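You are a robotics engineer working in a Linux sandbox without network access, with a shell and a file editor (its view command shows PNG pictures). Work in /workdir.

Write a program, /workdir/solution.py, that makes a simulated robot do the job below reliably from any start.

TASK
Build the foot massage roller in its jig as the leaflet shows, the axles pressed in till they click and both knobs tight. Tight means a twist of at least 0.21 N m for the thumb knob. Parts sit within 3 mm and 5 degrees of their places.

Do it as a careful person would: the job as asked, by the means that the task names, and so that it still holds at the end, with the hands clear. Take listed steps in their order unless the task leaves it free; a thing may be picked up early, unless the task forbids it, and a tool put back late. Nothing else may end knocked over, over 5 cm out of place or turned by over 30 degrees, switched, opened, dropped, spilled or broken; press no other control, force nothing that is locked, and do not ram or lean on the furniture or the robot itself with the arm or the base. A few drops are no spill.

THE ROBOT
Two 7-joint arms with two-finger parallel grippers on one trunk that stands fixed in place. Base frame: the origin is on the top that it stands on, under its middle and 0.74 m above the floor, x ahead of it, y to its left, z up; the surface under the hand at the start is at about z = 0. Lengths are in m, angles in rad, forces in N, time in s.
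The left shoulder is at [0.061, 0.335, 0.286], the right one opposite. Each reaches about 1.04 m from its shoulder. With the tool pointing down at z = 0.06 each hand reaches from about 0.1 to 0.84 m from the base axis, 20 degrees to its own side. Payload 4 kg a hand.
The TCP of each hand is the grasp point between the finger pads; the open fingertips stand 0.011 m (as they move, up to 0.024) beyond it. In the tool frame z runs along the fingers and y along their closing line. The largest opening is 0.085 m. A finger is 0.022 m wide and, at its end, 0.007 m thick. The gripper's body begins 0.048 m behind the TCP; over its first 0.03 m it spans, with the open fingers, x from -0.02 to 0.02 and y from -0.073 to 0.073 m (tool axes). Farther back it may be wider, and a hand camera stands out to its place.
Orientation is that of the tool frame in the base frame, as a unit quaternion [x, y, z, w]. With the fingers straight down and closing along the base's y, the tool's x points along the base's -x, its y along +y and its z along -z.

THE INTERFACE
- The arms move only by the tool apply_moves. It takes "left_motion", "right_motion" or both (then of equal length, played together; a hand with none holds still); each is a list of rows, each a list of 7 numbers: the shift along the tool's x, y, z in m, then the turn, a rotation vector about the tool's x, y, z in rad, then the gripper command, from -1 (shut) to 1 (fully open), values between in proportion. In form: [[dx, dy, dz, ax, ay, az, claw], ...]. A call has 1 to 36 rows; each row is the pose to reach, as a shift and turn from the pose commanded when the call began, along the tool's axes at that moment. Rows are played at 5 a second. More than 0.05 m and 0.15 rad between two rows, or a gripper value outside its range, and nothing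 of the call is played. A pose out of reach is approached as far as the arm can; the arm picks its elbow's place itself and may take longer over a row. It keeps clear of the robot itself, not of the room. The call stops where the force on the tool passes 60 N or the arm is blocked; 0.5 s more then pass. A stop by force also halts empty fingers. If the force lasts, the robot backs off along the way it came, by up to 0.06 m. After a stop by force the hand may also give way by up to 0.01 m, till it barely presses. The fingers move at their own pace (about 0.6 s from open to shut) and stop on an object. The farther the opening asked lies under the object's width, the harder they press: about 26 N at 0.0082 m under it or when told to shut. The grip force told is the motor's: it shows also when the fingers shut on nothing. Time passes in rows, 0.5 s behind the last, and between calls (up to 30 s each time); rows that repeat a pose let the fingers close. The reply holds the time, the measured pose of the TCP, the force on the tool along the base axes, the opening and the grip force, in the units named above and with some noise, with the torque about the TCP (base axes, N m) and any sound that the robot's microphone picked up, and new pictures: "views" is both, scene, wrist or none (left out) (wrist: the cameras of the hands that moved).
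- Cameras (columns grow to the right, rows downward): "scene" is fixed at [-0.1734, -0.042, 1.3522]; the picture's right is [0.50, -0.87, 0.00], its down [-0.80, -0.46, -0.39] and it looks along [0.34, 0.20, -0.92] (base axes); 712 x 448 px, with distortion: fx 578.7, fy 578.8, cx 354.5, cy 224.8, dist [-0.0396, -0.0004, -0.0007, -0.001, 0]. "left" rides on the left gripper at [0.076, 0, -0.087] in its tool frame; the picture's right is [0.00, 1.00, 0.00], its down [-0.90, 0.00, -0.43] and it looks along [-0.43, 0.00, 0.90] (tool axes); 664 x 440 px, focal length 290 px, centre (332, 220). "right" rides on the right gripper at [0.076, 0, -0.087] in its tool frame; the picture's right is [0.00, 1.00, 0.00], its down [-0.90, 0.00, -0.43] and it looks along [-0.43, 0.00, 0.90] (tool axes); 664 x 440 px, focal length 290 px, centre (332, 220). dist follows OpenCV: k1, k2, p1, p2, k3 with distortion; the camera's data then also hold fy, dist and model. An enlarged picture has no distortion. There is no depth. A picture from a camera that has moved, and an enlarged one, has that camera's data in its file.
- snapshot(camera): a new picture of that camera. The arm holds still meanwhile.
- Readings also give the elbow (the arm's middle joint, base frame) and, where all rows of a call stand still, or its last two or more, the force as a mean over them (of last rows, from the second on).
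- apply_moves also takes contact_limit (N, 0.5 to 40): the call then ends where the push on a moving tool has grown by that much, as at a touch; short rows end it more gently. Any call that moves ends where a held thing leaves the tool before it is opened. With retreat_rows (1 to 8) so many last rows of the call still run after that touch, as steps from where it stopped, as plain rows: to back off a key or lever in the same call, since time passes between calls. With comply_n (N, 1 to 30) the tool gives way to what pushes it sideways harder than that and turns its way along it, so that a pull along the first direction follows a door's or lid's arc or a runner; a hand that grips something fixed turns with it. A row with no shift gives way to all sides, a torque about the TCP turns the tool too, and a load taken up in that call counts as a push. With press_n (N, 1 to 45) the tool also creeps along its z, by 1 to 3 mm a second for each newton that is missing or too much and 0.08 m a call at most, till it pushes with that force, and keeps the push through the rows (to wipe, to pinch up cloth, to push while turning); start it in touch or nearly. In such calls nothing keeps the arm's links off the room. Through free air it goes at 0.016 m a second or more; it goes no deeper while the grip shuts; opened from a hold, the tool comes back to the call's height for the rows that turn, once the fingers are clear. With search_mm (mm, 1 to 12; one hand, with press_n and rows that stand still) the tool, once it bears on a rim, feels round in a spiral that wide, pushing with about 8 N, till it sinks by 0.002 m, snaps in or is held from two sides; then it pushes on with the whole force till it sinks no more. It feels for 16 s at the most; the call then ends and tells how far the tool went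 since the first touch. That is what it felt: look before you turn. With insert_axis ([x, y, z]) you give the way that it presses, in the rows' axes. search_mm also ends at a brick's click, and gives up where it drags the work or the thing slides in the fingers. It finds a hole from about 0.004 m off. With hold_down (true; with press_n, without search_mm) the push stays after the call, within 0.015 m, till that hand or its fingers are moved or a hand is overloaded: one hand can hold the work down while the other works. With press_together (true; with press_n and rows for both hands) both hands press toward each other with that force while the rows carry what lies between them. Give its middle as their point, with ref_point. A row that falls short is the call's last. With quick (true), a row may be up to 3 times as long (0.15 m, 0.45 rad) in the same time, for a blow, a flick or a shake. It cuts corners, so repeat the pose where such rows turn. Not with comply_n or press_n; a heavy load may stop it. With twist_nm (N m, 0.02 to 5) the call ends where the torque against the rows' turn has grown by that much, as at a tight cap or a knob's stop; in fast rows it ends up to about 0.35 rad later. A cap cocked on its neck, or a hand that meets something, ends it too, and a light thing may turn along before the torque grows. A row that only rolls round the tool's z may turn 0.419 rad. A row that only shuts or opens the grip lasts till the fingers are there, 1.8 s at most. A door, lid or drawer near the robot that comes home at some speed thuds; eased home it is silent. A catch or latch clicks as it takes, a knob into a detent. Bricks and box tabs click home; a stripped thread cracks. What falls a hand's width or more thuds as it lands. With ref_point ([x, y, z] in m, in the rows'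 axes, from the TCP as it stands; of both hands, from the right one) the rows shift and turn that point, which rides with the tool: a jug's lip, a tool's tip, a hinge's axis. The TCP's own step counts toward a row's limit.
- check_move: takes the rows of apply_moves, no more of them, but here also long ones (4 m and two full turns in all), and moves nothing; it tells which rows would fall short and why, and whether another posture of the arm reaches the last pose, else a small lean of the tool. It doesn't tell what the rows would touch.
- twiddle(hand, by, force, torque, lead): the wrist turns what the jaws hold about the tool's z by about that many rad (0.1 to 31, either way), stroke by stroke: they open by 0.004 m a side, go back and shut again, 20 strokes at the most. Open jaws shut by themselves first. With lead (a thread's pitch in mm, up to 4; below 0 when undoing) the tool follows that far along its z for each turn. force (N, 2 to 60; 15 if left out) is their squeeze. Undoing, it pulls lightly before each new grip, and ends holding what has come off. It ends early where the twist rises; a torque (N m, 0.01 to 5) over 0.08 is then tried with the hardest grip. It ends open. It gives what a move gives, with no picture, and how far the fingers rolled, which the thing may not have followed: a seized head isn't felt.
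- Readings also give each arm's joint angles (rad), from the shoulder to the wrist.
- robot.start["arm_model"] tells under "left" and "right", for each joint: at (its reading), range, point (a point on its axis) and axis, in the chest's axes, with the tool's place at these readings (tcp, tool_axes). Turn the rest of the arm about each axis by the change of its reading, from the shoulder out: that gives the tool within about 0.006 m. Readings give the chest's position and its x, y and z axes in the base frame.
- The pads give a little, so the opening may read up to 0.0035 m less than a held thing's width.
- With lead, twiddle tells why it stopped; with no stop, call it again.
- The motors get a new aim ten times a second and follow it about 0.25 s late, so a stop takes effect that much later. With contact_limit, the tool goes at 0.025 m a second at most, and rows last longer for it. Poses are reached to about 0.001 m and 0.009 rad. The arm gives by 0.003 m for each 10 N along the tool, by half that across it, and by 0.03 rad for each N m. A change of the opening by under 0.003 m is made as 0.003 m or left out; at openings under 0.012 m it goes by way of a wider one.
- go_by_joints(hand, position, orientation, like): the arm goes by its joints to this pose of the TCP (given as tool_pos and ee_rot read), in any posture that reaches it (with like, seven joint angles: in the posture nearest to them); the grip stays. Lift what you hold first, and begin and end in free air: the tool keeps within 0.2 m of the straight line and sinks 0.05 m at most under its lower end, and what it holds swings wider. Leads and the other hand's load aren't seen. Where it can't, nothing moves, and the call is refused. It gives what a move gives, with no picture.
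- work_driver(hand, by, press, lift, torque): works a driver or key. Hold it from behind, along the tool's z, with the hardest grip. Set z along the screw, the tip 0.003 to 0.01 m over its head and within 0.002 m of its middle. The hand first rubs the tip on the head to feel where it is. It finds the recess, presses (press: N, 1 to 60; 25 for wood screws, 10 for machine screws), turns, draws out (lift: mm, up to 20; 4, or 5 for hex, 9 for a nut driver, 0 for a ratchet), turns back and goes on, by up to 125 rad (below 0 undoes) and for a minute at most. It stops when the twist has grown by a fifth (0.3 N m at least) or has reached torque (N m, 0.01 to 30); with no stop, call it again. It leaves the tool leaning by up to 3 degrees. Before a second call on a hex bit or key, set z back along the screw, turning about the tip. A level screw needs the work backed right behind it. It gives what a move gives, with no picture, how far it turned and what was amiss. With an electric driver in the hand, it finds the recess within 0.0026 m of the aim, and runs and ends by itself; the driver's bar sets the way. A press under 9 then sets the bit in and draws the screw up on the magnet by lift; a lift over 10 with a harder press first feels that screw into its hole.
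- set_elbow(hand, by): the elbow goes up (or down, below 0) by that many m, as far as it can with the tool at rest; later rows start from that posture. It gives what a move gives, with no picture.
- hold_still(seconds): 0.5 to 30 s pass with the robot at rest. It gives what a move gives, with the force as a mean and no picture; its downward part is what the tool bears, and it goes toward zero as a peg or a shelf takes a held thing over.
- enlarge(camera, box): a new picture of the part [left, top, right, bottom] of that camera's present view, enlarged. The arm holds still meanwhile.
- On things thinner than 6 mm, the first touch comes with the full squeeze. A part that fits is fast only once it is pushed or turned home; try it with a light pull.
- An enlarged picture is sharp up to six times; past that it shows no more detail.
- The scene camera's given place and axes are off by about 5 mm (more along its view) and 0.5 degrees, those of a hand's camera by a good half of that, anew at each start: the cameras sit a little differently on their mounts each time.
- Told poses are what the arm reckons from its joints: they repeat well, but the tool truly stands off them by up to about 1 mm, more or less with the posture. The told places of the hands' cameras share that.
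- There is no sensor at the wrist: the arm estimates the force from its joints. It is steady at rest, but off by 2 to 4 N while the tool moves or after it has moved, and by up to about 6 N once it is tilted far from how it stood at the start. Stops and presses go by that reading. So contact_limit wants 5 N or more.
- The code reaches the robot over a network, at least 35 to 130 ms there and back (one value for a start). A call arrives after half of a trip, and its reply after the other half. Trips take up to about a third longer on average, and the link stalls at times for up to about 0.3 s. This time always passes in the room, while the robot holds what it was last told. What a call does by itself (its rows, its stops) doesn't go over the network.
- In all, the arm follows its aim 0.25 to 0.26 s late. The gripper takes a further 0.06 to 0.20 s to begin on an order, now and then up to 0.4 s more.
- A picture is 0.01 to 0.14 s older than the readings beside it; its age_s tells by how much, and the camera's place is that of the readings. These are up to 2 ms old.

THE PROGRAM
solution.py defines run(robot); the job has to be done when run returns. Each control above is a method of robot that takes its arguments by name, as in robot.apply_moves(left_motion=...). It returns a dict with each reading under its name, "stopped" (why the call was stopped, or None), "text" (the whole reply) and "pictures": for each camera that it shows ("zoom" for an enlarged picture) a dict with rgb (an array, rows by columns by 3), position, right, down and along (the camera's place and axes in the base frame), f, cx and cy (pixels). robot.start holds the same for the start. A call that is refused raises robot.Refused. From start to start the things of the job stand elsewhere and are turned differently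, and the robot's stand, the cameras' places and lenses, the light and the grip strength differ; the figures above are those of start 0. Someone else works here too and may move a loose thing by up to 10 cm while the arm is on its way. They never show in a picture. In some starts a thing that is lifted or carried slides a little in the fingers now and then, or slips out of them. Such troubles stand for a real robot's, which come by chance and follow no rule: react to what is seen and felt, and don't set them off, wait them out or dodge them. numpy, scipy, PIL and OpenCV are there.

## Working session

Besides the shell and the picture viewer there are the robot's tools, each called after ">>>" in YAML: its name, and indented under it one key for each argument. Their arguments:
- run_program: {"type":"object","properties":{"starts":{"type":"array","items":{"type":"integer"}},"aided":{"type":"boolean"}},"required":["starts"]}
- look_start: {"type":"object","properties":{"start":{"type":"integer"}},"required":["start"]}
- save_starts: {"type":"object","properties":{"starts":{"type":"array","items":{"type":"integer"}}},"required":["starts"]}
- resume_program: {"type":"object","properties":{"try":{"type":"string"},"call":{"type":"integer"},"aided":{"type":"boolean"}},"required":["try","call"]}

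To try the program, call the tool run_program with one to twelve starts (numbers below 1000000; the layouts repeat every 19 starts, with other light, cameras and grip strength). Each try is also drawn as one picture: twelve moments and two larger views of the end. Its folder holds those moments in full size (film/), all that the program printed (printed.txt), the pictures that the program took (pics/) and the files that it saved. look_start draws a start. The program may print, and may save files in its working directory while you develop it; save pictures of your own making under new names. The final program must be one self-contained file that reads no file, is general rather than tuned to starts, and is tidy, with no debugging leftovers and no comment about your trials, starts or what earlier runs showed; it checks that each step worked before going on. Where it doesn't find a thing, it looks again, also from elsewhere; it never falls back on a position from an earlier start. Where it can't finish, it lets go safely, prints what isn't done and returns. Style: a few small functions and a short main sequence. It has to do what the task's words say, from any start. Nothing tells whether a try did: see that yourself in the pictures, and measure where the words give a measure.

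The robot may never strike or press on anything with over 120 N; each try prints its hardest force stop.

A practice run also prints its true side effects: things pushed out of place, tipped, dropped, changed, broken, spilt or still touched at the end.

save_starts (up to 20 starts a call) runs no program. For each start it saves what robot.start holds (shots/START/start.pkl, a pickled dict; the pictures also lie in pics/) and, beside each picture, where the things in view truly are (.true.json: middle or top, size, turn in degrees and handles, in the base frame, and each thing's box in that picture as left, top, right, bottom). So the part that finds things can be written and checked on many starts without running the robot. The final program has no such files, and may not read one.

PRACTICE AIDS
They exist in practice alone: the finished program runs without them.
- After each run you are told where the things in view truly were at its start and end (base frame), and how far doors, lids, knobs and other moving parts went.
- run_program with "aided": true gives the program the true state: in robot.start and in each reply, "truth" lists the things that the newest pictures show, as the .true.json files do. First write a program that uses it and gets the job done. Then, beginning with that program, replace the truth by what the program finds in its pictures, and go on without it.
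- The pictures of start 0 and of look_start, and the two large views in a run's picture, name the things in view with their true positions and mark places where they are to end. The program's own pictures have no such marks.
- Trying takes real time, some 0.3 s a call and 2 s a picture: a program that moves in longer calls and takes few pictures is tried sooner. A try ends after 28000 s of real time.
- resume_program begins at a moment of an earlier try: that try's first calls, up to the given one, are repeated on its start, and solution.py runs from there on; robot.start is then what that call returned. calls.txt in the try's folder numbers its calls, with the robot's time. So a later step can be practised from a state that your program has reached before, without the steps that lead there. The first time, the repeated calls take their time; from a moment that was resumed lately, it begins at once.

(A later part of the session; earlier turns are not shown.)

View /workdir/dev/sheet_scene_0.png

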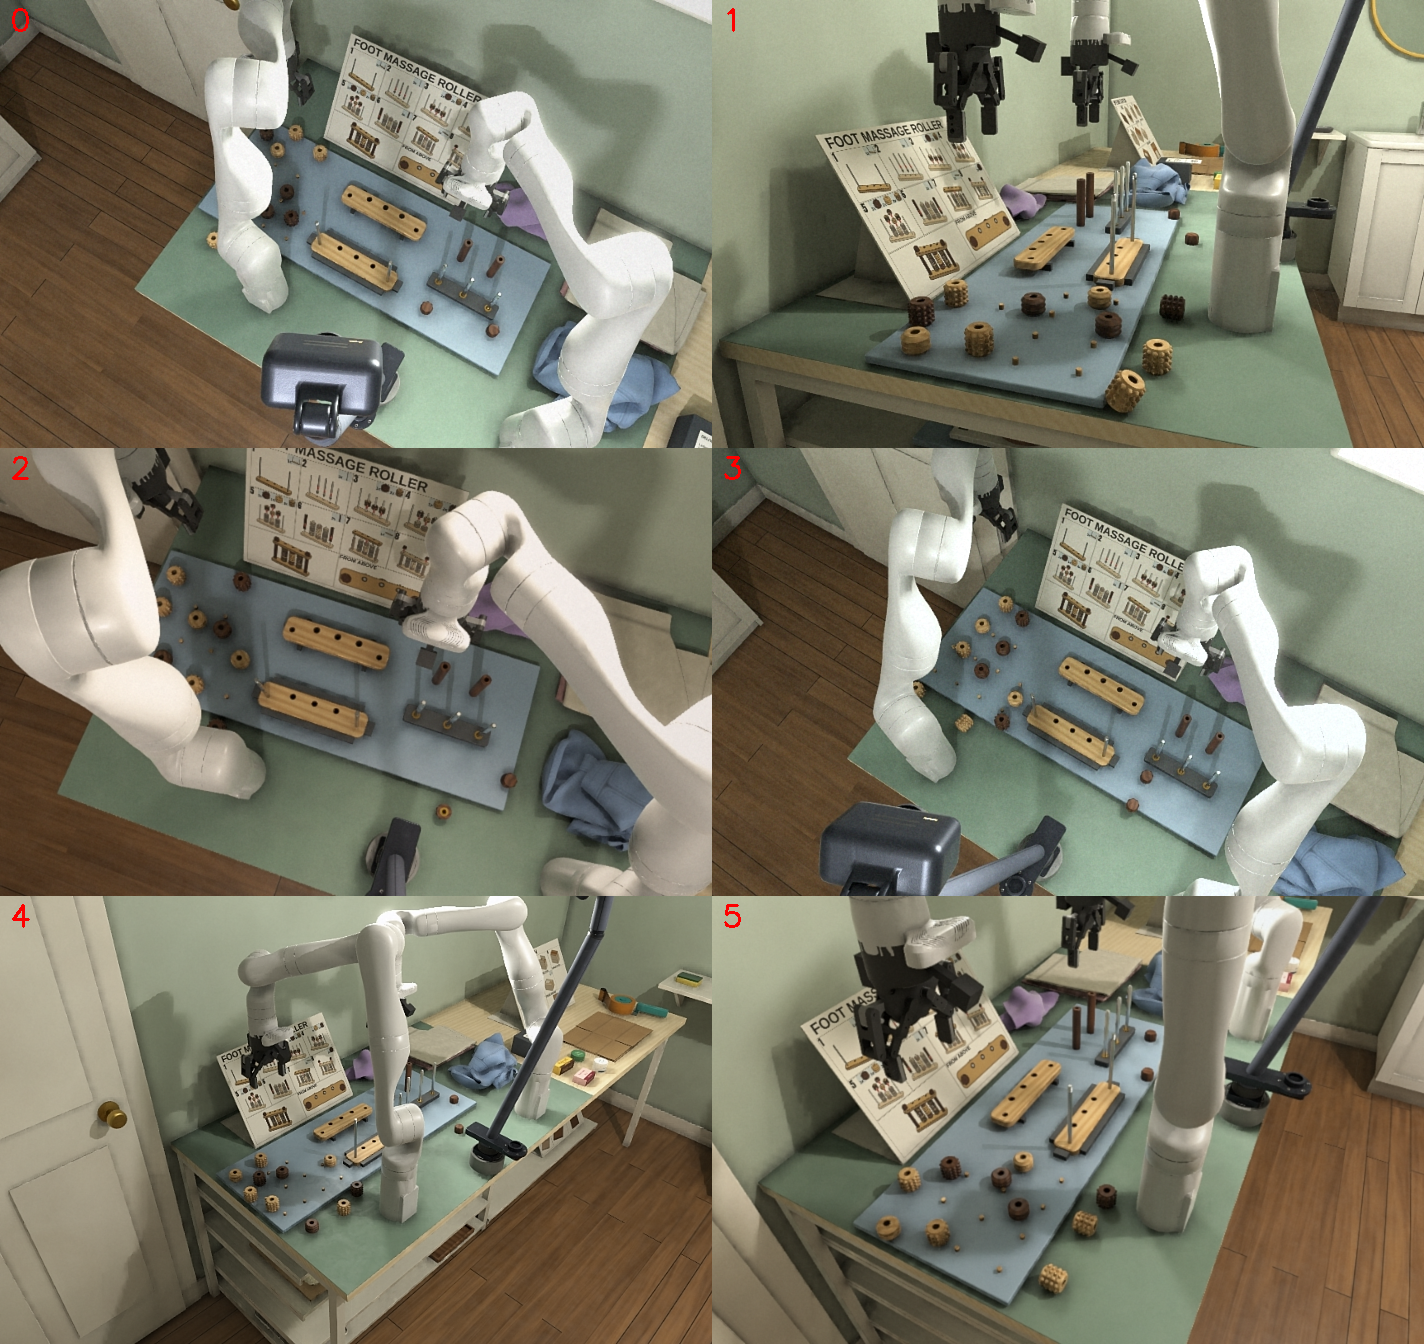

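```bash
cd /workdir; tail -n +151 dev/starts.txt | grep -v "roller axle\|spacer" | sed -e "s/\[0.036, 0.034, 0.0..\]//; s/{'foot_top_z': //; s/ roller//; s/\[0.03, 0.03, 0.022\]//; s/^ *//" 
```

```text
thumb knob [0.215, 0.063, 0.025]  -76.0 0 [0.014, 0.036]}
9 [0.4536, 0.5099, 0.3175] [0.3748, 0.0347, 0.3521] [0.0001, 0.0001, 0.2859] [-0.0302  0.0359  1.0108] (448, 712, 3) 289.8 289.8 (440, 664, 3) None
dark ribbed [0.162, 0.453, 0.013]  -121.0 0 [0.0, 0.027]}
dark ribbed [0.491, 0.454, 0.027]  -59.0 0 [0.014, 0.041]}
dark studded [0.242, 0.364, 0.032]  -90.0 0 [0.014, 0.05]}
dark studded [0.383, 0.552, 0.032]  104.0 0 [0.014, 0.05]}
pale ribbed [0.15, 0.348, 0.013]  -153.0 0 [0.0, 0.027]}
pale ribbed [0.366, 0.475, 0.027]  -64.0 0 [0.014, 0.041]}
pale studded [0.298, 0.498, 0.032]  -89.0 0 [0.014, 0.05]}
pale studded [0.322, 0.568, 0.032]  -90.0 0 [0.014, 0.05]}
pale studded [0.349, 0.418, 0.032]  176.0 0 [0.014, 0.05]}
side panel [0.417, 0.188, 0.034] [0.224, 0.052, 0.016] -90.0 0 [0.026, 0.042]}
thumb knob [0.259, -0.124, 0.025]  11.0 0 [0.014, 0.036]}
10 [0.3578, 0.5109, 0.3401] [0.4516, 0.0856, 0.2715] [-0.0, 0.0, 0.2858] [-0.0279  0.327   1.4039] (448, 712, 3) 289.8 289.8 (440, 664, 3) None
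dark ribbed [0.169, 0.616, 0.013]  23.0 0 [0.0, 0.027]}
dark ribbed [0.43, 0.544, 0.027]  113.0 0 [0.014, 0.041]}
dark studded [0.145, 0.447, 0.018]  -5.0 0 [0.0, 0.036]}
dark studded [0.493, 0.564, 0.032]  27.0 0 [0.014, 0.05]}
pale ribbed [0.303, 0.441, 0.027]  76.0 0 [0.014, 0.041]}
pale ribbed [0.385, 0.615, 0.027]  78.0 0 [0.014, 0.041]}
pale studded [0.292, 0.613, 0.032]  -96.0 0 [0.014, 0.05]}
pale studded [0.298, 0.504, 0.032]  -144.0 0 [0.014, 0.05]}
pale studded [0.358, 0.545, 0.032]  -78.0 0 [0.014, 0.05]}
pale studded [0.373, 0.695, 0.032]  -112.0 0 [0.014, 0.05]}
side panel [0.417, 0.288, 0.034] [0.224, 0.052, 0.016] -90.0 0 [0.026, 0.042]}
11 [0.4773, 0.5249, 0.2621] [0.3736, 0.0457, 0.3481] [-0.0, 0.0, 0.2857] [0.1029 0.0795 1.0649] (448, 712, 3) 289.8 289.8 (440, 664, 3) None
dark ribbed [0.266, 0.446, 0.027]  -126.0 0 [0.014, 0.041]}
dark ribbed [0.498, 0.436, 0.027]  110.0 0 [0.014, 0.041]}
dark studded [0.203, 0.345, 0.032]  -57.0 0 [0.014, 0.05]}
dark studded [0.322, 0.5, 0.032]  -90.0 0 [0.014, 0.05]}
pale ribbed [0.322, 0.364, 0.027]  -90.0 0 [0.014, 0.041]}
pale ribbed [0.458, 0.518, 0.027]  30.0 0 [0.014, 0.041]}
pale studded [0.38, 0.58, 0.032]  -164.0 0 [0.014, 0.05]}
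pale studded [0.402, 0.459, 0.032]  68.0 0 [0.014, 0.05]}
side panel [0.417, 0.188, 0.034] [0.224, 0.052, 0.016] -90.0 0 [0.026, 0.042]}
thumb knob [0.188, -0.16, 0.017]  85.0 36 [-0.001, 0.036]}
thumb knob [0.275, -0.091, 0.025]  -5.0 0 [0.014, 0.036]}
12 [0.4632, 0.2842, 0.3175] [0.4559, -0.0614, 0.2673] [0.0002, 0.0002, 0.2858] [0.1093 0.0701 1.0729] (448, 712, 3) 289.8 289.8 (440, 664, 3) None
dark ribbed [0.181, 0.483, 0.013]  -15.0 0 [0.0, 0.027]}
dark ribbed [0.482, 0.439, 0.027]  127.0 0 [0.014, 0.041]}
dark studded [0.263, 0.244, 0.032]  64.0 0 [0.014, 0.05]}
dark studded [0.333, 0.241, 0.032]  23.0 0 [0.014, 0.05]}
pale ribbed [0.152, 0.279, 0.013]  9.0 0 [0.0, 0.027]}
pale ribbed [0.399, 0.427, 0.027]  170.0 0 [0.014, 0.041]}
pale studded [0.175, 0.349, 0.018]  -59.0 0 [0.0, 0.036]}
pale studded [0.276, 0.488, 0.032]  34.0 0 [0.014, 0.05]}
pale studded [0.335, 0.381, 0.032]  11.0 0 [0.014, 0.05]}
pale studded [0.47, 0.325, 0.032]  44.0 0 [0.014, 0.05]}
side panel [0.417, 0.088, 0.034] [0.224, 0.052, 0.016] -90.0 0 [0.026, 0.042]}
13 [0.3477, 0.5218, 0.3513] [0.3719, 0.0566, 0.2798] [0.0, 0.0, 0.2857] [0.068  0.1727 1.0438] (448, 712, 3) 289.8 289.8 (440, 664, 3) None
dark ribbed [0.415, 0.554, 0.027]  97.0 0 [0.014, 0.041]}
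dark studded [0.208, 0.368, 0.032]  -171.0 0 [0.014, 0.05]}
dark studded [0.346, 0.519, 0.032]  125.0 0 [0.014, 0.05]}
pale ribbed [0.322, 0.364, 0.027]  -90.0 0 [0.014, 0.041]}
pale ribbed [0.381, 0.423, 0.027]  -16.0 0 [0.014, 0.041]}
pale studded [0.147, 0.435, 0.018]  -167.0 0 [0.0, 0.036]}
pale studded [0.175, 0.587, 0.018]  110.0 0 [0.0, 0.036]}
pale studded [0.322, 0.432, 0.032]  -90.0 0 [0.014, 0.05]}
pale studded [0.478, 0.45, 0.032]  -66.0 0 [0.014, 0.05]}
side panel [0.417, 0.188, 0.034] [0.224, 0.052, 0.016] -90.0 0 [0.026, 0.042]}
thumb knob [0.171, -0.063, 0.011]  -39.0 0 [0.0, 0.022]}
14 [0.1675, 0.6624, 0.3104] [0.3731, 0.0493, 0.3252] [0.0001, -0.0001, 0.2859] [-0.0239 -0.2015  0.9218] (448, 712, 3) 289.8 289.8 (440, 664, 3) None
dark ribbed [0.118, 0.561, 0.013]  -119.0 0 [0.0, 0.027]}
dark ribbed [0.296, 0.497, 0.027]  -173.0 0 [0.014, 0.041]}
dark studded [0.122, 0.401, 0.018]  123.0 0 [0.0, 0.036]}
dark studded [0.272, 0.55, 0.032]  -90.0 0 [0.014, 0.05]}
pale ribbed [0.252, 0.427, 0.027]  33.0 0 [0.014, 0.041]}
pale ribbed [0.341, 0.597, 0.027]  -162.0 0 [0.014, 0.041]}
pale studded [0.115, 0.487, 0.018]  -6.0 0 [0.0, 0.036]}
pale studded [0.154, 0.651, 0.032]  139.0 0 [0.014, 0.05]}
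pale studded [0.272, 0.618, 0.032]  -90.0 0 [0.014, 0.05]}
pale studded [0.415, 0.502, 0.032]  179.0 0 [0.014, 0.05]}
side panel [0.367, 0.238, 0.034] [0.224, 0.052, 0.016] -90.0 0 [0.026, 0.042]}
15 [0.4373, 0.42, 0.2898] [0.3766, 0.01, 0.327] [0.0001, 0.0, 0.2858] [ 0.0575 -0.0269  1.0181] (448, 712, 3) 289.8 289.8 (440, 664, 3) None
dark ribbed [0.257, 0.547, 0.027]  140.0 0 [0.014, 0.041]}
dark ribbed [0.349, 0.424, 0.027]  -27.0 0 [0.014, 0.041]}
dark studded [0.205, 0.291, 0.032]  -122.0 0 [0.014, 0.05]}
dark studded [0.272, 0.45, 0.032]  -90.0 0 [0.014, 0.05]}
pale ribbed [0.272, 0.314, 0.027]  -90.0 0 [0.014, 0.041]}
pale ribbed [0.41, 0.489, 0.027]  -92.0 0 [0.014, 0.041]}
pale studded [0.195, 0.486, 0.032]  -123.0 0 [0.014, 0.05]}
pale studded [0.272, 0.382, 0.032]  -90.0 0 [0.014, 0.05]}
pale studded [0.429, 0.429, 0.032]  -8.0 0 [0.014, 0.05]}
side panel [0.367, 0.138, 0.034] [0.224, 0.052, 0.016] -90.0 0 [0.026, 0.042]}
thumb knob [0.12, -0.171, 0.011]  -179.0 0 [0.0, 0.022]}
16 [0.4182, 0.1902, 0.3477] [0.4894, -0.2373, 0.2807] [-0.0003, -0.0001, 0.2858] [-0.0792  0.0357  1.0201] (448, 712, 3) 289.8 289.8 (440, 664, 3) None
dark ribbed [0.226, 0.216, 0.027]  105.0 0 [0.014, 0.041]}
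dark ribbed [0.489, 0.29, 0.027]  0.0 0 [0.014, 0.041]}
dark studded [0.242, 0.164, 0.032]  -90.0 0 [0.014, 0.05]}
dark studded [0.481, 0.231, 0.032]  88.0 0 [0.014, 0.05]}
pale ribbed [0.322, 0.164, 0.027]  -90.0 0 [0.014, 0.041]}
pale ribbed [0.372, 0.239, 0.027]  99.0 0 [0.014, 0.041]}
pale studded [0.148, 0.28, 0.018]  -126.0 0 [0.0, 0.036]}
pale studded [0.298, 0.243, 0.032]  -175.0 0 [0.014, 0.05]}
pale studded [0.331, 0.323, 0.032]  44.0 0 [0.014, 0.05]}
pale studded [0.473, 0.368, 0.032]  -100.0 0 [0.014, 0.05]}
side panel [0.417, -0.012, 0.034] [0.224, 0.052, 0.016] -90.0 0 [0.026, 0.042]}
17 [0.4308, 0.5094, 0.3479] [0.3761, 0.0014, 0.3416] [0.0001, -0.0001, 0.2858] [-0.2139 -0.3495  0.6405] (448, 712, 3) 289.8 289.8 (440, 664, 3) None
dark ribbed [0.402, 0.432, 0.027]  -90.0 0 [0.014, 0.041]}
dark studded [0.242, 0.364, 0.032]  -90.0 0 [0.014, 0.05]}
dark studded [0.499, 0.476, 0.032]  76.0 0 [0.014, 0.05]}
pale ribbed [0.147, 0.346, 0.013]  -53.0 0 [0.0, 0.027]}
pale ribbed [0.442, 0.519, 0.027]  -90.0 0 [0.014, 0.041]}
pale studded [0.169, 0.407, 0.018]  -67.0 0 [0.0, 0.036]}
pale studded [0.283, 0.575, 0.032]  151.0 0 [0.014, 0.05]}
pale studded [0.322, 0.432, 0.032]  -90.0 0 [0.014, 0.05]}
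pale studded [0.346, 0.5, 0.032]  -155.0 0 [0.014, 0.05]}
side panel [0.417, 0.188, 0.034] [0.224, 0.052, 0.016] -90.0 0 [0.026, 0.042]}
thumb knob [0.162, -0.034, 0.011]  -29.0 0 [0.0, 0.022]}
18 [0.4207, 0.1858, 0.3548] [0.4198, -0.1877, 0.3575] [-0.0001, -0.0001, 0.2857] [0.0229 0.0657 1.0607] (448, 712, 3) 289.8 289.8 (440, 664, 3) None
dark ribbed [0.147, 0.243, 0.013]  -81.0 0 [0.0, 0.027]}
dark ribbed [0.444, 0.213, 0.027]  120.0 0 [0.014, 0.041]}
dark studded [0.15, 0.15, 0.018]  149.0 0 [0.0, 0.036]}
dark studded [0.434, 0.381, 0.032]  -163.0 0 [0.014, 0.05]}
pale ribbed [0.322, 0.164, 0.027]  -90.0 0 [0.014, 0.041]}
pale ribbed [0.49, 0.322, 0.027]  110.0 0 [0.014, 0.041]}
pale studded [0.183, 0.374, 0.018]  175.0 0 [0.0, 0.036]}
pale studded [0.211, 0.282, 0.032]  107.0 0 [0.014, 0.05]}
pale studded [0.322, 0.269, 0.032]  176.0 0 [0.014, 0.05]}
pale studded [0.37, 0.399, 0.032]  57.0 0 [0.014, 0.05]}
side panel [0.417, -0.012, 0.034] [0.224, 0.052, 0.016] -90.0 0 [0.026, 0.042]}
19 [0.4189, 0.6252, 0.3148] [0.3765, 0.0134, 0.3474] [0.0002, -0.0001, 0.286] [ 0.0423 -0.0324  1.0556] (448, 712, 3) 289.8 289.8 (440, 664, 3) None
dark ribbed [0.227, 0.442, 0.027]  -114.0 0 [0.014, 0.041]}
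dark ribbed [0.297, 0.428, 0.027]  -42.0 0 [0.014, 0.041]}
dark studded [0.24, 0.378, 0.032]  -102.0 0 [0.014, 0.05]}
dark studded [0.414, 0.567, 0.032]  -93.0 0 [0.014, 0.05]}
pale ribbed [0.136, 0.368, 0.02]  19.0 31 [-0.002, 0.043]}
pale ribbed [0.387, 0.515, 0.027]  100.0 0 [0.014, 0.041]}
pale studded [0.099, 0.514, 0.018]  3.0 0 [0.0, 0.036]}
pale studded [0.159, 0.44, 0.032]  -160.0 0 [0.014, 0.05]}
pale studded [0.433, 0.412, 0.032]  -159.0 0 [0.014, 0.05]}
pale studded [0.453, 0.5, 0.032]  146.0 0 [0.014, 0.05]}
side panel [0.367, 0.188, 0.034] [0.224, 0.052, 0.016] -90.0 0 [0.026, 0.042]}
```

View /workdir/dev/sheet_scene_6.png

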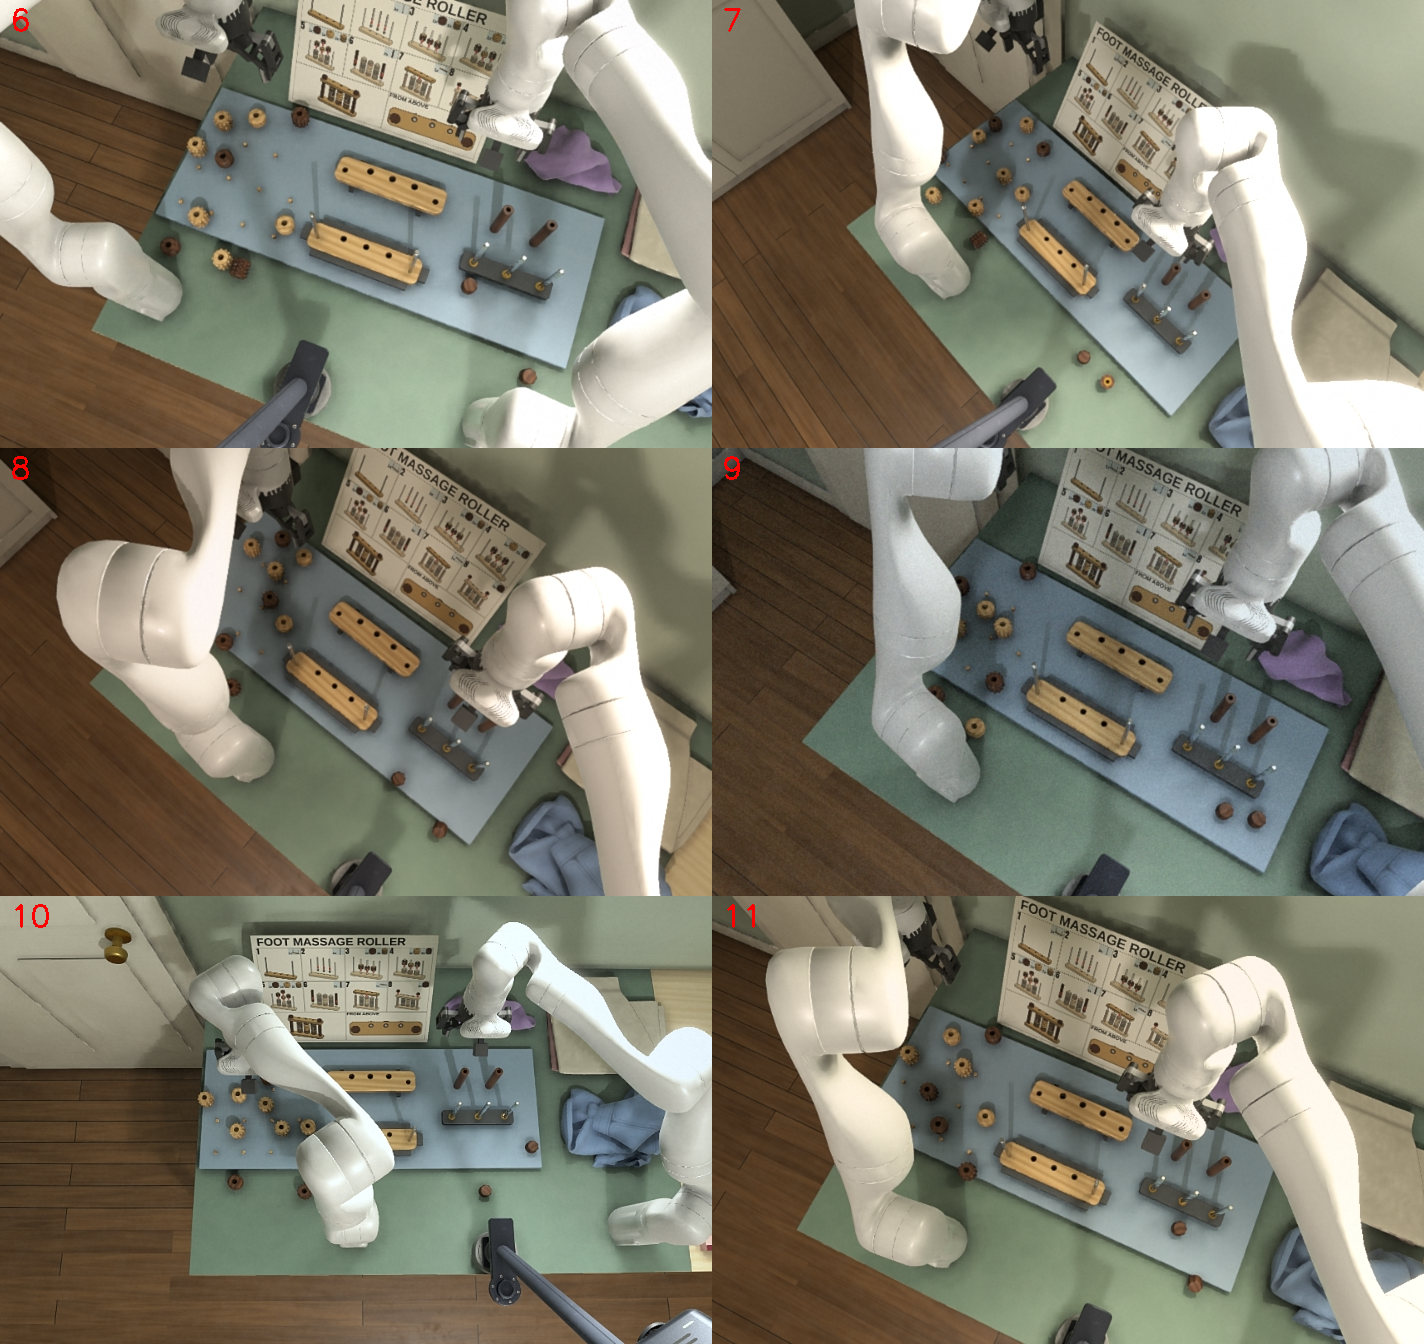

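View /workdir/dev/sheet_scene_12.png

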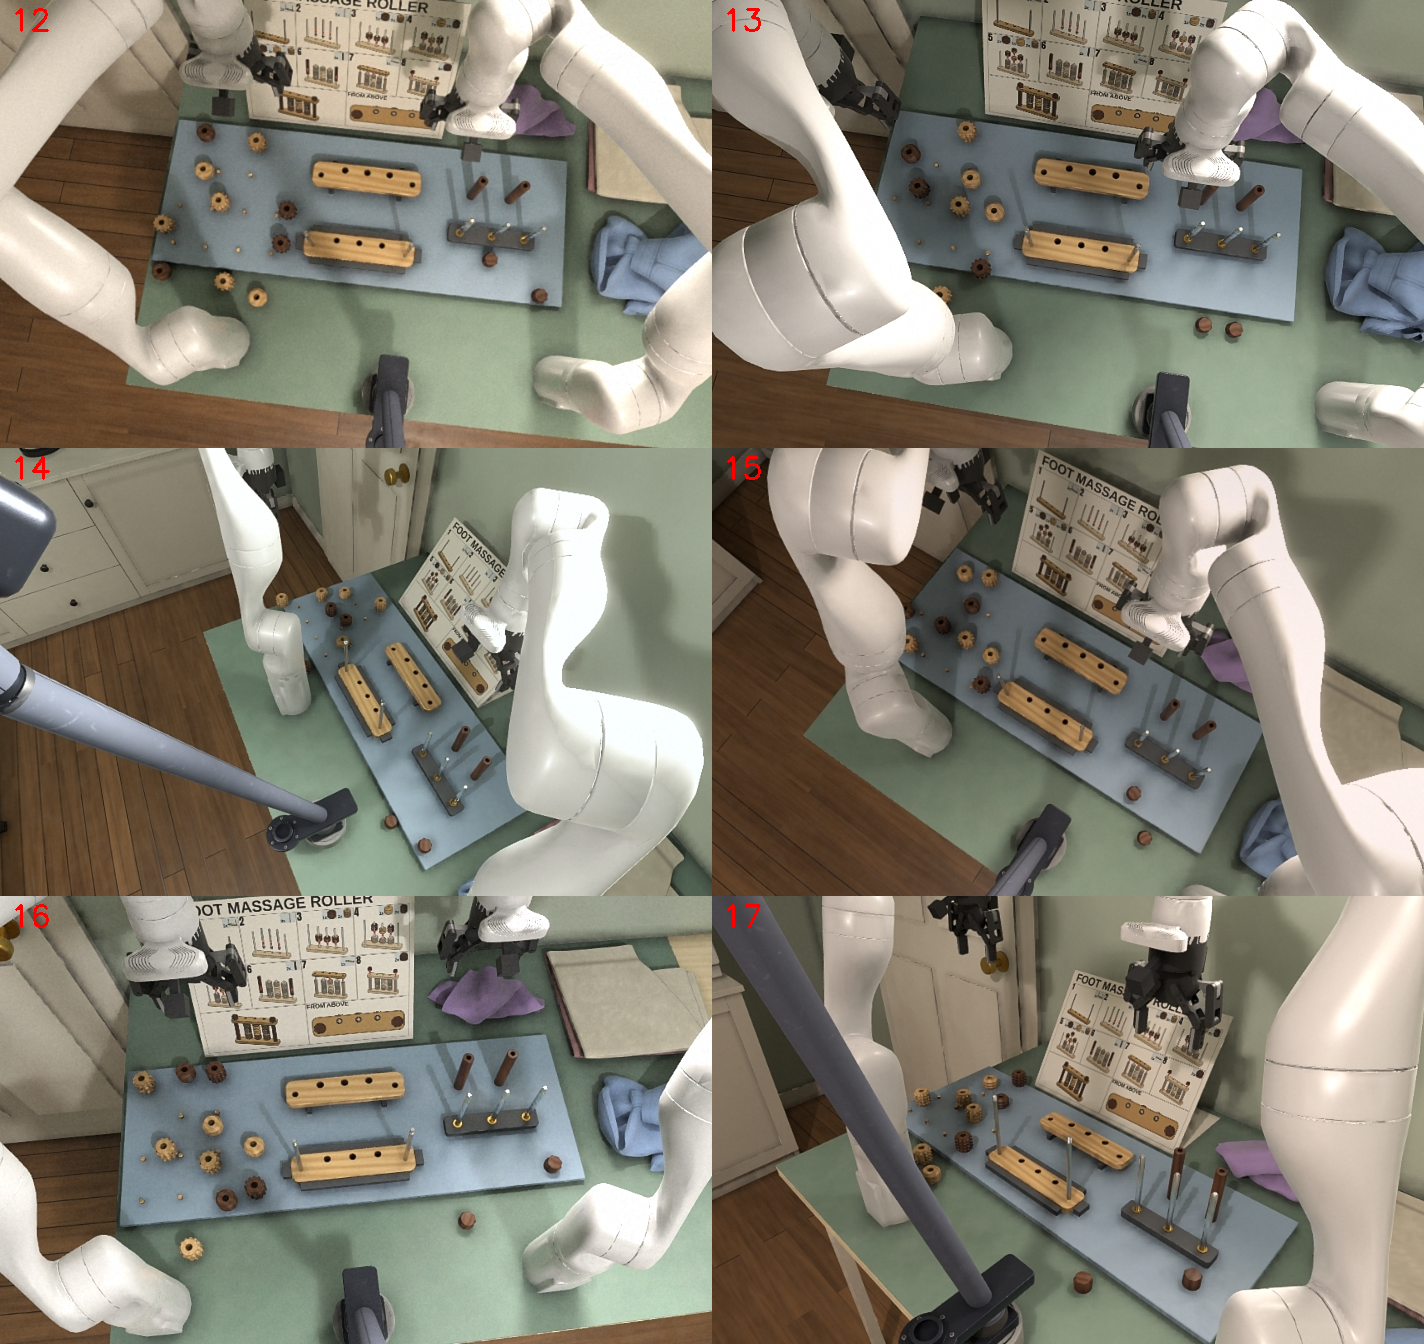

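```bash
cd /workdir; cat > dev/base.py <<'E'
import numpy as np, cv2, pickle
from scipy.spatial.transform import Rotation as Rot

class Arm:
    def __init__(s, robot, side):
        s.r=robot; s.side=side; s.upd(robot.start); s.claw=1.0
    def upd(s,o):
        s.o=o; s.p=np.array(o[s.side+'_tool_pos']); s.R=Rot.from_quat(o[s.side+'_ee_rot'])
    def go(s,p=None,R=None,claw=None,step=0.04,astep=0.14,hold=0,**kw):
        p=s.p if p is None else np.array(p,float); R=s.R if R is None else R
        if claw is not None: s.claw=claw
        d=s.R.inv().apply(p-s.p); a=(s.R.inv()*R).as_rotvec()
        n=int(max(1,np.ceil(np.linalg.norm(d)/step),np.ceil(np.linalg.norm(a)/astep)))
        rows=[[*(d*k/n),*(a*k/n),s.claw] for k in range(1,n+1)]
        rows+=[rows[-1]]*hold
        o=s.r.apply_moves(**{s.side+'_motion':[[float(x) for x in r] for r in rows]},**kw); s.upd(o); return o
DOWN=Rot.from_quat([0,1,0,0])
def down(yaw=0,pitch=0): return Rot.from_euler('z',yaw,degrees=True)*Rot.from_euler('y',pitch,degrees=True)*DOWN
E
cat dev/base.py > solution.py; cat >> solution.py <<'E'
def run(robot):
    L=Arm(robot,'left'); R=Arm(robot,'right')
    print(L.go([0.35,0.6,0.35],down())['text'])
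    print(R.go([0.40,0.2,0.30],down(0,-25),views='wrist')['text'])
    print(robot.enlarge(camera='right',box=[132,20,532,300])['text'])
    robot.enlarge(camera='right',box=[150,100,340,240])
    robot.enlarge(camera='right',box=[320,100,510,240])
    robot.enlarge(camera='scene',box=[310,20,520,160])
    print(R.go([0.27,0.188,0.22],down(),views='wrist')['text'])
    robot.enlarge(camera='right',box=[132,20,532,300])
    print(R.go([0.22,-0.08,0.20],down(),views='wrist')['text'])
    robot.enlarge(camera='right',box=[132,60,532,340])
    robot.enlarge(camera='scene',box=[310,20,530,230])
E
```

```text
(no output)
```

>>> run_program:
  starts: [0]
  aided: true

```text
start 0: the program ran to its end; ended at 8 s after 11 calls; force stops 0; side effects: none; picture: runs/003_start0/film.png
truly, at the start (base frame, m): side panel middle [0.367, 0.188, 0.034], turned -90.0 degrees; pale studded roller middle [0.099, 0.514, 0.018], turned 3.0 degrees; dark studded roller middle [0.414, 0.567, 0.032], turned -93.0 degrees; dark ribbed roller middle [0.297, 0.428, 0.027], turned -42.0 degrees; pale ribbed roller middle [0.387, 0.515, 0.027], turned 100.0 degrees; dark ribbed roller middle [0.227, 0.442, 0.027], turned -114.0 degrees; pale studded roller middle [0.453, 0.5, 0.032], turned 146.0 degrees; dark studded roller middle [0.24, 0.378, 0.032], turned -102.0 degrees; pale studded roller middle [0.433, 0.412, 0.032], turned -159.0 degrees; spacer sleeve middle [0.362, -0.032, 0.069], turned -90.0 degrees; spacer sleeve middle [0.362, -0.112, 0.069], turned -90.0 degrees; roller axle middle [0.277, -0.012, 0.085], turned -90.0 degrees; roller axle middle [0.277, -0.077, 0.085], turned -90.0 degrees; roller axle middle [0.277, -0.142, 0.085], turned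 -90.0 degrees; thumb knob middle [0.208, -0.017, 0.025], turned -143.0 degrees; thumb knob middle [0.237, -0.175, 0.025], turned 79.0 degrees
truly, at the end (base frame, m): side panel middle [0.367, 0.188, 0.034], turned -90.0 degrees; pale studded roller middle [0.099, 0.514, 0.018], turned 3.0 degrees; dark studded roller middle [0.414, 0.567, 0.032], turned -93.0 degrees; pale studded roller middle [0.159, 0.44, 0.032], turned -160.0 degrees; dark ribbed roller middle [0.297, 0.428, 0.027], turned -42.0 degrees; pale ribbed roller middle [0.387, 0.515, 0.027], turned 100.0 degrees; dark ribbed roller middle [0.227, 0.442, 0.027], turned -114.0 degrees; pale studded roller middle [0.453, 0.5, 0.032], turned 146.0 degrees; dark studded roller middle [0.24, 0.378, 0.032], turned -102.0 degrees; pale studded roller middle [0.433, 0.412, 0.032], turned -159.0 degrees; spacer sleeve middle [0.362, -0.032, 0.069], turned -90.0 degrees; spacer sleeve middle [0.362, -0.112, 0.069], turned -90.0 degrees; roller axle middle [0.277, -0.012, 0.085], turned -90.0 degrees; roller axle middle [0.277, -0.077, 0.085], turned -90.0 degrees; roller axle middle [0.277, -0.142, 0.085], turned -90.0 degrees; thumb knob middle [0.208, -0.017, 0.025], turned -143.0 degrees
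n: [0.0003, 0.0001, 0.2856]
chest axes: [[1.0, 0.0, 0.0], [0.0, 1.0, 0.0], [0.0, 0.0, 1.0]]
time: 3.0
left_tool_pos: [0.3499, 0.5995, 0.35]
left_ee_rot: [0.0, 1.0, 0.0, 0.0]
left_wrist_force: [0.2, -1.1, 1.2]
left_moment: [0.07, -0.08, -0.02]
left_finger_gap: 0.0851
left_gripper_force: 0.1
left_joint angles: [-0.112, 0.239, 0.834, 1.515, -0.176, 1.464, -2.192]
left_elbow: [0.1628, 0.3489, 0.6941]
right_tool_pos: [0.4002, 0.2, 0.2998]
right_ee_rot: [0.001, 0.976, -0.002, 0.216]
right_wrist_force: [1.1, 0.8, -0.1]
right_moment: [-0.11, 0.1, -0.19]
right_finger_gap: 0.0851
right_gripper_force: 0.1
right_joint angles: [1.227, 0.661, 0.075, 1.028, 0.368, 1.299, 1.895]
right_elbow: [0.1519, -0.0881, 0.618]
right joints allow a turn about the tool's z of: [5.585, -1.222]
chest position: [0.0003, 0.0001, 0.2856]
chest axes: [[1.0, 0.0, 0.0], [0.0, 1.0, 0.0], [0.0, 0.0, 1.0]]
1.57 times; it has an f, cx and cy of its own
time: 5.1
left_tool_pos: [0.3499, 0.5996, 0.35]
left_ee_rot: [0.0, 1.0, 0.0, 0.0]
left_wrist_force: [0.3, -1.1, 1.3]
left_moment: [0.08, -0.06, -0.02]
left_finger_gap: 0.0851
left_gripper_force: 0.0
left_joint angles: [-0.112, 0.239, 0.834, 1.515, -0.178, 1.466, -2.192]
left_elbow: [0.1629, 0.349, 0.6929]
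right_tool_pos: [0.2698, 0.1878, 0.2205]
right_ee_rot: [-0.002, 1.0, 0.004, 0.002]
right_wrist_force: [0.8, 0.5, 1.1]
right_moment: [0.0, 0.16, -0.08]
right_finger_gap: 0.0851
right_gripper_force: 0.1
right_joint angles: [1.138, 0.656, -0.087, 1.208, 0.056, 1.272, 1.922]
right_elbow: [0.172, -0.0999, 0.6201]
right joints allow a turn about the tool's z of: [5.585, -1.571]
chest position: [0.0003, 0.0001, 0.2856]
chest axes: [[1.0, 0.0, 0.0], [0.0, 1.0, 0.0], [0.0, 0.0, 1.0]]
time: 7.2
left_tool_pos: [0.3499, 0.5996, 0.3499]
left_ee_rot: [0.0, 1.0, 0.0, 0.0]
left_wrist_force: [0.6, -1.2, 1.4]
left_moment: [0.11, -0.04, -0.01]
left_finger_gap: 0.0851
left_gripper_force: 0.1
left_joint angles: [-0.113, 0.241, 0.834, 1.515, -0.178, 1.466, -2.19]
left_elbow: [0.1629, 0.349, 0.6929]
right_tool_pos: [0.2199, -0.0807, 0.201]
right_ee_rot: [-0.001, 1.0, 0.0, 0.001]
right_wrist_force: [-0.7, 0.6, 0.4]
right_moment: [-0.04, -0.13, 0.0]
right_finger_gap: 0.0851
right_gripper_force: 0.1
right_joint angles: [0.867, 0.12, -0.143, 2.114, 0.023, 0.908, 2.121]
right_elbow: [0.0961, -0.296, 0.7039]
right joints allow a turn about the tool's z of: [5.236, -0.873]
chest position: [0.0003, 0.0001, 0.2856]
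chest axes: [[1.0, 0.0, 0.0], [0.0, 1.0, 0.0], [0.0, 0.0, 1.0]]
```

```bash
cd /workdir; ls -R runs/003_start0; cat runs/003_start0/calls.txt | cut -c1-200; cat runs/003_start0/pics/*zoom*.json | head -c 1500
```

```text
runs/003_start0:
calls.txt
film
film.png
pics
printed.txt
solution.py

runs/003_start0/film:
00_0s.png
01_0s.png
02_0s.png
03_5s.png
04_5s.png
05_5s.png
06_5s.png
07_5s.png
08_5s.png
09_8s.png
10_8s.png
11_8s.png

runs/003_start0/pics:
000_left.json
000_left.png
000_right.json
000_right.png
000_scene.json
000_scene.png
002_right.json
002_right.png
003_zoom.json
003_zoom.png
004_zoom.json
004_zoom.png
005_zoom.json
005_zoom.png
006_zoom.json
006_zoom.png
007_right.json
007_right.png
009_zoom.json
009_zoom.png
010_right.json
010_right.png
011_zoom.json
011_zoom.png
012_zoom.json
012_zoom.png
1 1.4 s apply_moves
2 3.0 s apply_moves
3 3.2 s enlarge
4 3.3 s enlarge
5 3.4 s enlarge
6 3.6 s enlarge
7 5.1 s apply_moves
8 5.2 s enlarge
9 7.2 s apply_moves
10 7.4 s enlarge
11 7.5 s enlarge
{"position": [0.2942, 0.201, 0.3455], "right": [-0.0, 1.0, 0.0005], "down": [0.6362, -0.0003, 0.7715], "along": [0.7715, 0.0003, -0.6362], "f": 455.4, "cx": 332.0, "cy": 314.3, "age_s": 0.075}{"position": [0.2942, 0.2009, 0.3456], "right": [-0.0003, 1.0, 0.0014], "down": [0.6359, -0.0008, 0.7718], "along": [0.7718, 0.0011, -0.6359], "f": 910.8, "cx": 605.4, "cy": 377.1, "age_s": 0.086}{"position": [0.2943, 0.2007, 0.3456], "right": [-0.0004, 1.0, 0.0018], "down": [0.6359, -0.001, 0.7718], "along": [0.7718, 0.0014, -0.6359], "f": 910.8, "cx": 71.1, "cy": 377.1, "age_s": 0.083}{"position": [-0.1734, -0.042, 1.3522], "right": [0.4998, -0.8662, 0.0], "down": [-0.7968, -0.4597, -0.3921], "along": [0.3396, 0.196, -0.9199], "f": 1834.2, "cx": 161.8, "cy": 654.3, "age_s": 0.076}{"position":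 [0.1934, 0.1879, 0.3058], "right": [-0.0044, 1.0, 0.0082], "down": [0.9017, 0.0004, 0.4324], "along": [0.4324, 0.0093, -0.9016], "f": 455.4, "cx": 332.0, "cy": 314.3, "age_s": 0.1}{"position": [0.1436, -0.0795, 0.2865], "right": [-0.0032, 1.0, -0.0023], "down": [0.9026, 0.0039, 0.4306], "along": [0.4306, -0.0006, -0.9026], "f": 455.4, "cx": 332.0, "cy": 251.4, "age_s": 0.092}{"position": [-0.1734, -0.042, 1.3522], "right": [0.4998, -0.8662, 0.0], "down": [-0.7968, -0.4597, -0.3921], "along": [0.3396, 0.196, -0.9199], "f": 1226.6, "cx": 215.3, "cy": 437.7, "age_s": 0.079}
```

View /workdir/runs/003_start0/film.png

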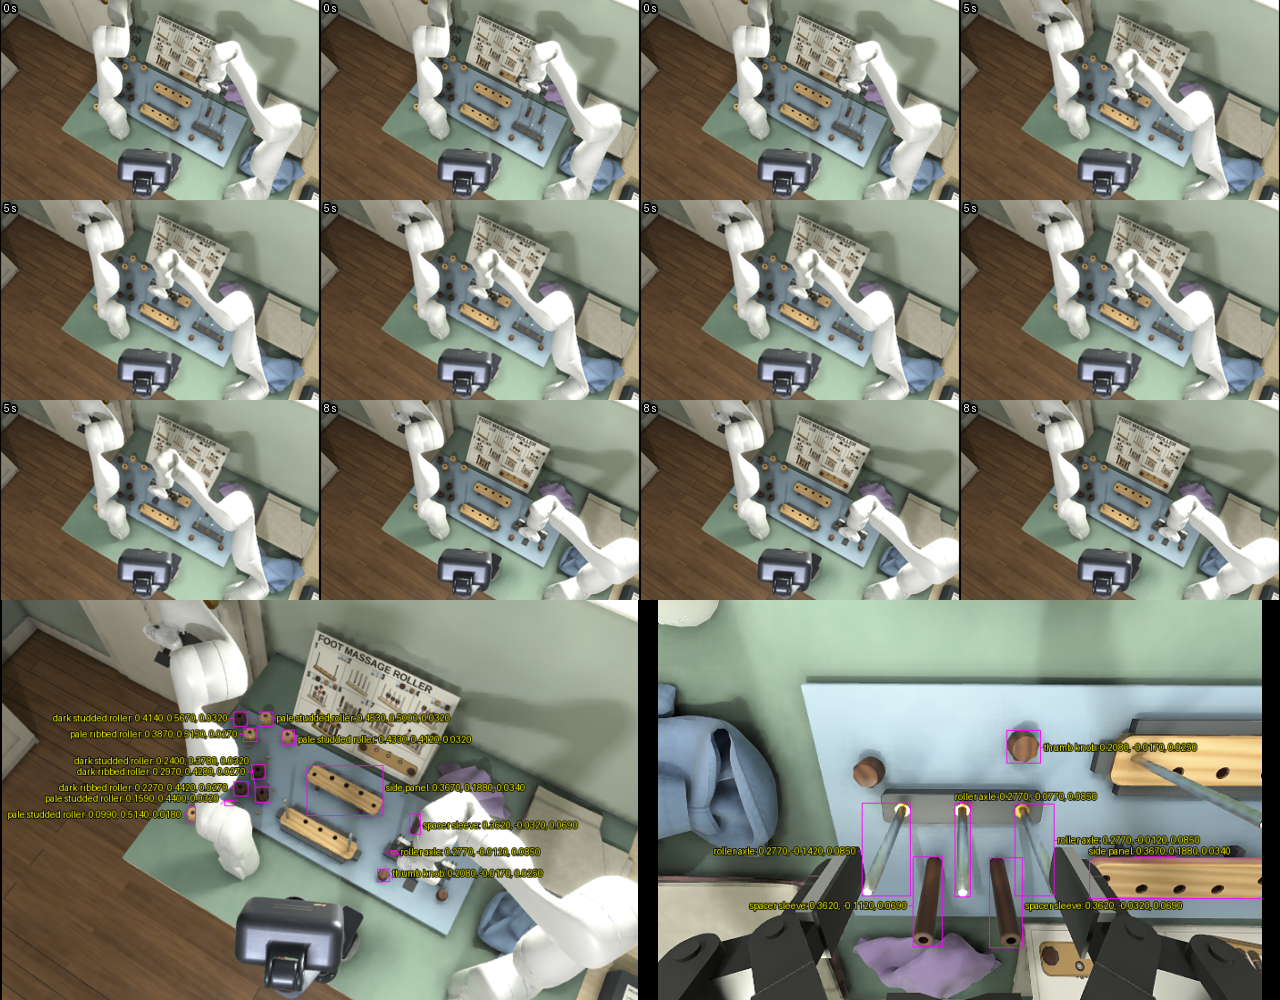

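```bash
cd /workdir; cat > dev/m.py <<'E'
import sys, cv2, numpy as np
# montage: m.py [-r] [-cN] [-sF] files
a=sys.argv[1:]; rot='-r' in a; cols=2; sc=1
for x in a:
    if x.startswith('-c'): cols=int(x[2:])
    if x.startswith('-s'): sc=float(x[2:])
fs=[x for x in a if not x.startswith('-')]
ims=[cv2.imread(f) for f in fs]
if rot: ims=[i[::-1,::-1].copy() for i in ims]
ims=[cv2.resize(i,None,fx=sc,fy=sc,interpolation=cv2.INTER_AREA if sc<1 else cv2.INTER_CUBIC) for i in ims]
for i,f in zip(ims,fs): cv2.putText(i,f.split('/')[-1][:-4],(3,14),0,0.45,(0,0,255),1)
H=max(i.shape[0] for i in ims); W=max(i.shape[1] for i in ims)
cols=min(cols,len(ims)); rows=-(-len(ims)//cols)
o=np.zeros((rows*H,cols*W,3),np.uint8)
for k,i in enumerate(ims): o[k//cols*H:k//cols*H+i.shape[0],k%cols*W:k%cols*W+i.shape[1]]=i
cv2.imwrite('/workdir/dev/m.png',o)
E
python3 dev/m.py -r runs/003_start0/pics/00{5,4,3,9}_zoom.png
```

```text
(no output)
```

View /workdir/dev/m.png

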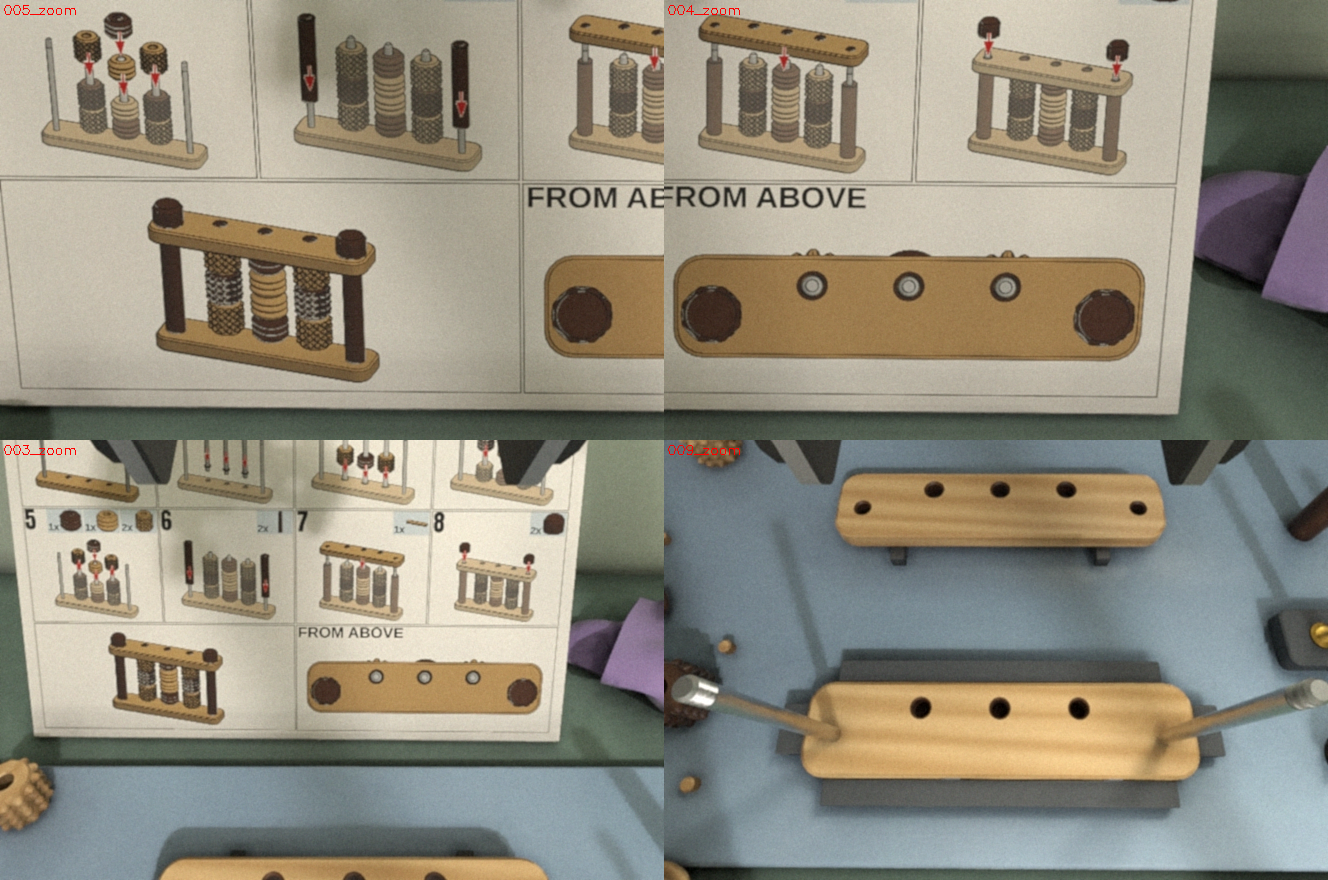

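```bash
cd /workdir; cat >> dev/base.py <<'E'
def proj(c,P):
    d=np.asarray(P,float)-np.array(c['position']); z=d@np.array(c['along'])
    return np.stack([c['cx']+c['f']*(d@np.array(c['right']))/z, c['cy']+c['f']*(d@np.array(c['down']))/z],-1)
def zoom(robot,cam,c,P,k):
    u,v=proj(c,P); H,W=c['rgb'].shape[:2]; w,h=W/k/2,H/k/2
    u=np.clip(u,w,W-w); v=np.clip(v,h,H-h)
    return robot.enlarge(camera=cam,box=[int(u-w),int(v-h),int(u+w),int(v+h)])
E
cat dev/base.py > solution.py; cat >> solution.py <<'E'
def run(robot):
    L=Arm(robot,'left'); R=Arm(robot,'right')
    L.go([0.35,0.6,0.35],down())
    o=R.go([0.40,0.238,0.33],down(0,-45),views='wrist')
    c=o['pictures']['right']
    print(zoom(robot,'right',c,[0.62,0.238,0.20],2)['text'])
    o=R.go([0.25,-0.027,0.22],down(0,0))
    o=R.go([0.22,-0.027,0.12],down(0,-20),views='wrist')
    c=o['pictures']['right']
    print(zoom(robot,'right',c,[0.277,-0.027,0.035],4)['text'])
    print(zoom(robot,'right',c,[0.277,-0.027,0.14],3)['text'])
    o=R.go([0.10,-0.07,0.10],down(0,0),views='wrist')
    c=o['pictures']['right']
    print(zoom(robot,'right',c,[0.114,-0.07,0.02],6)['text'])
    print(o['truth'])
    o=R.go([0.2,0.0,0.25],down(0,0))
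    o=R.go([0.18,0.14,0.20],down(0,-20),views='wrist')
    c=o['pictures']['right']
    print(zoom(robot,'right',c,[0.23,0.14,0.17],5)['text'])
    R.go([0.3,-0.1,0.3],down())
    o=L.go([0.28,0.47,0.12],down(0,0),views='wrist')
    c=o['pictures']['left']
    print(zoom(robot,'left',c,[0.3,0.47,0.03],2)['text'])
E
```

```text
(no output)
```

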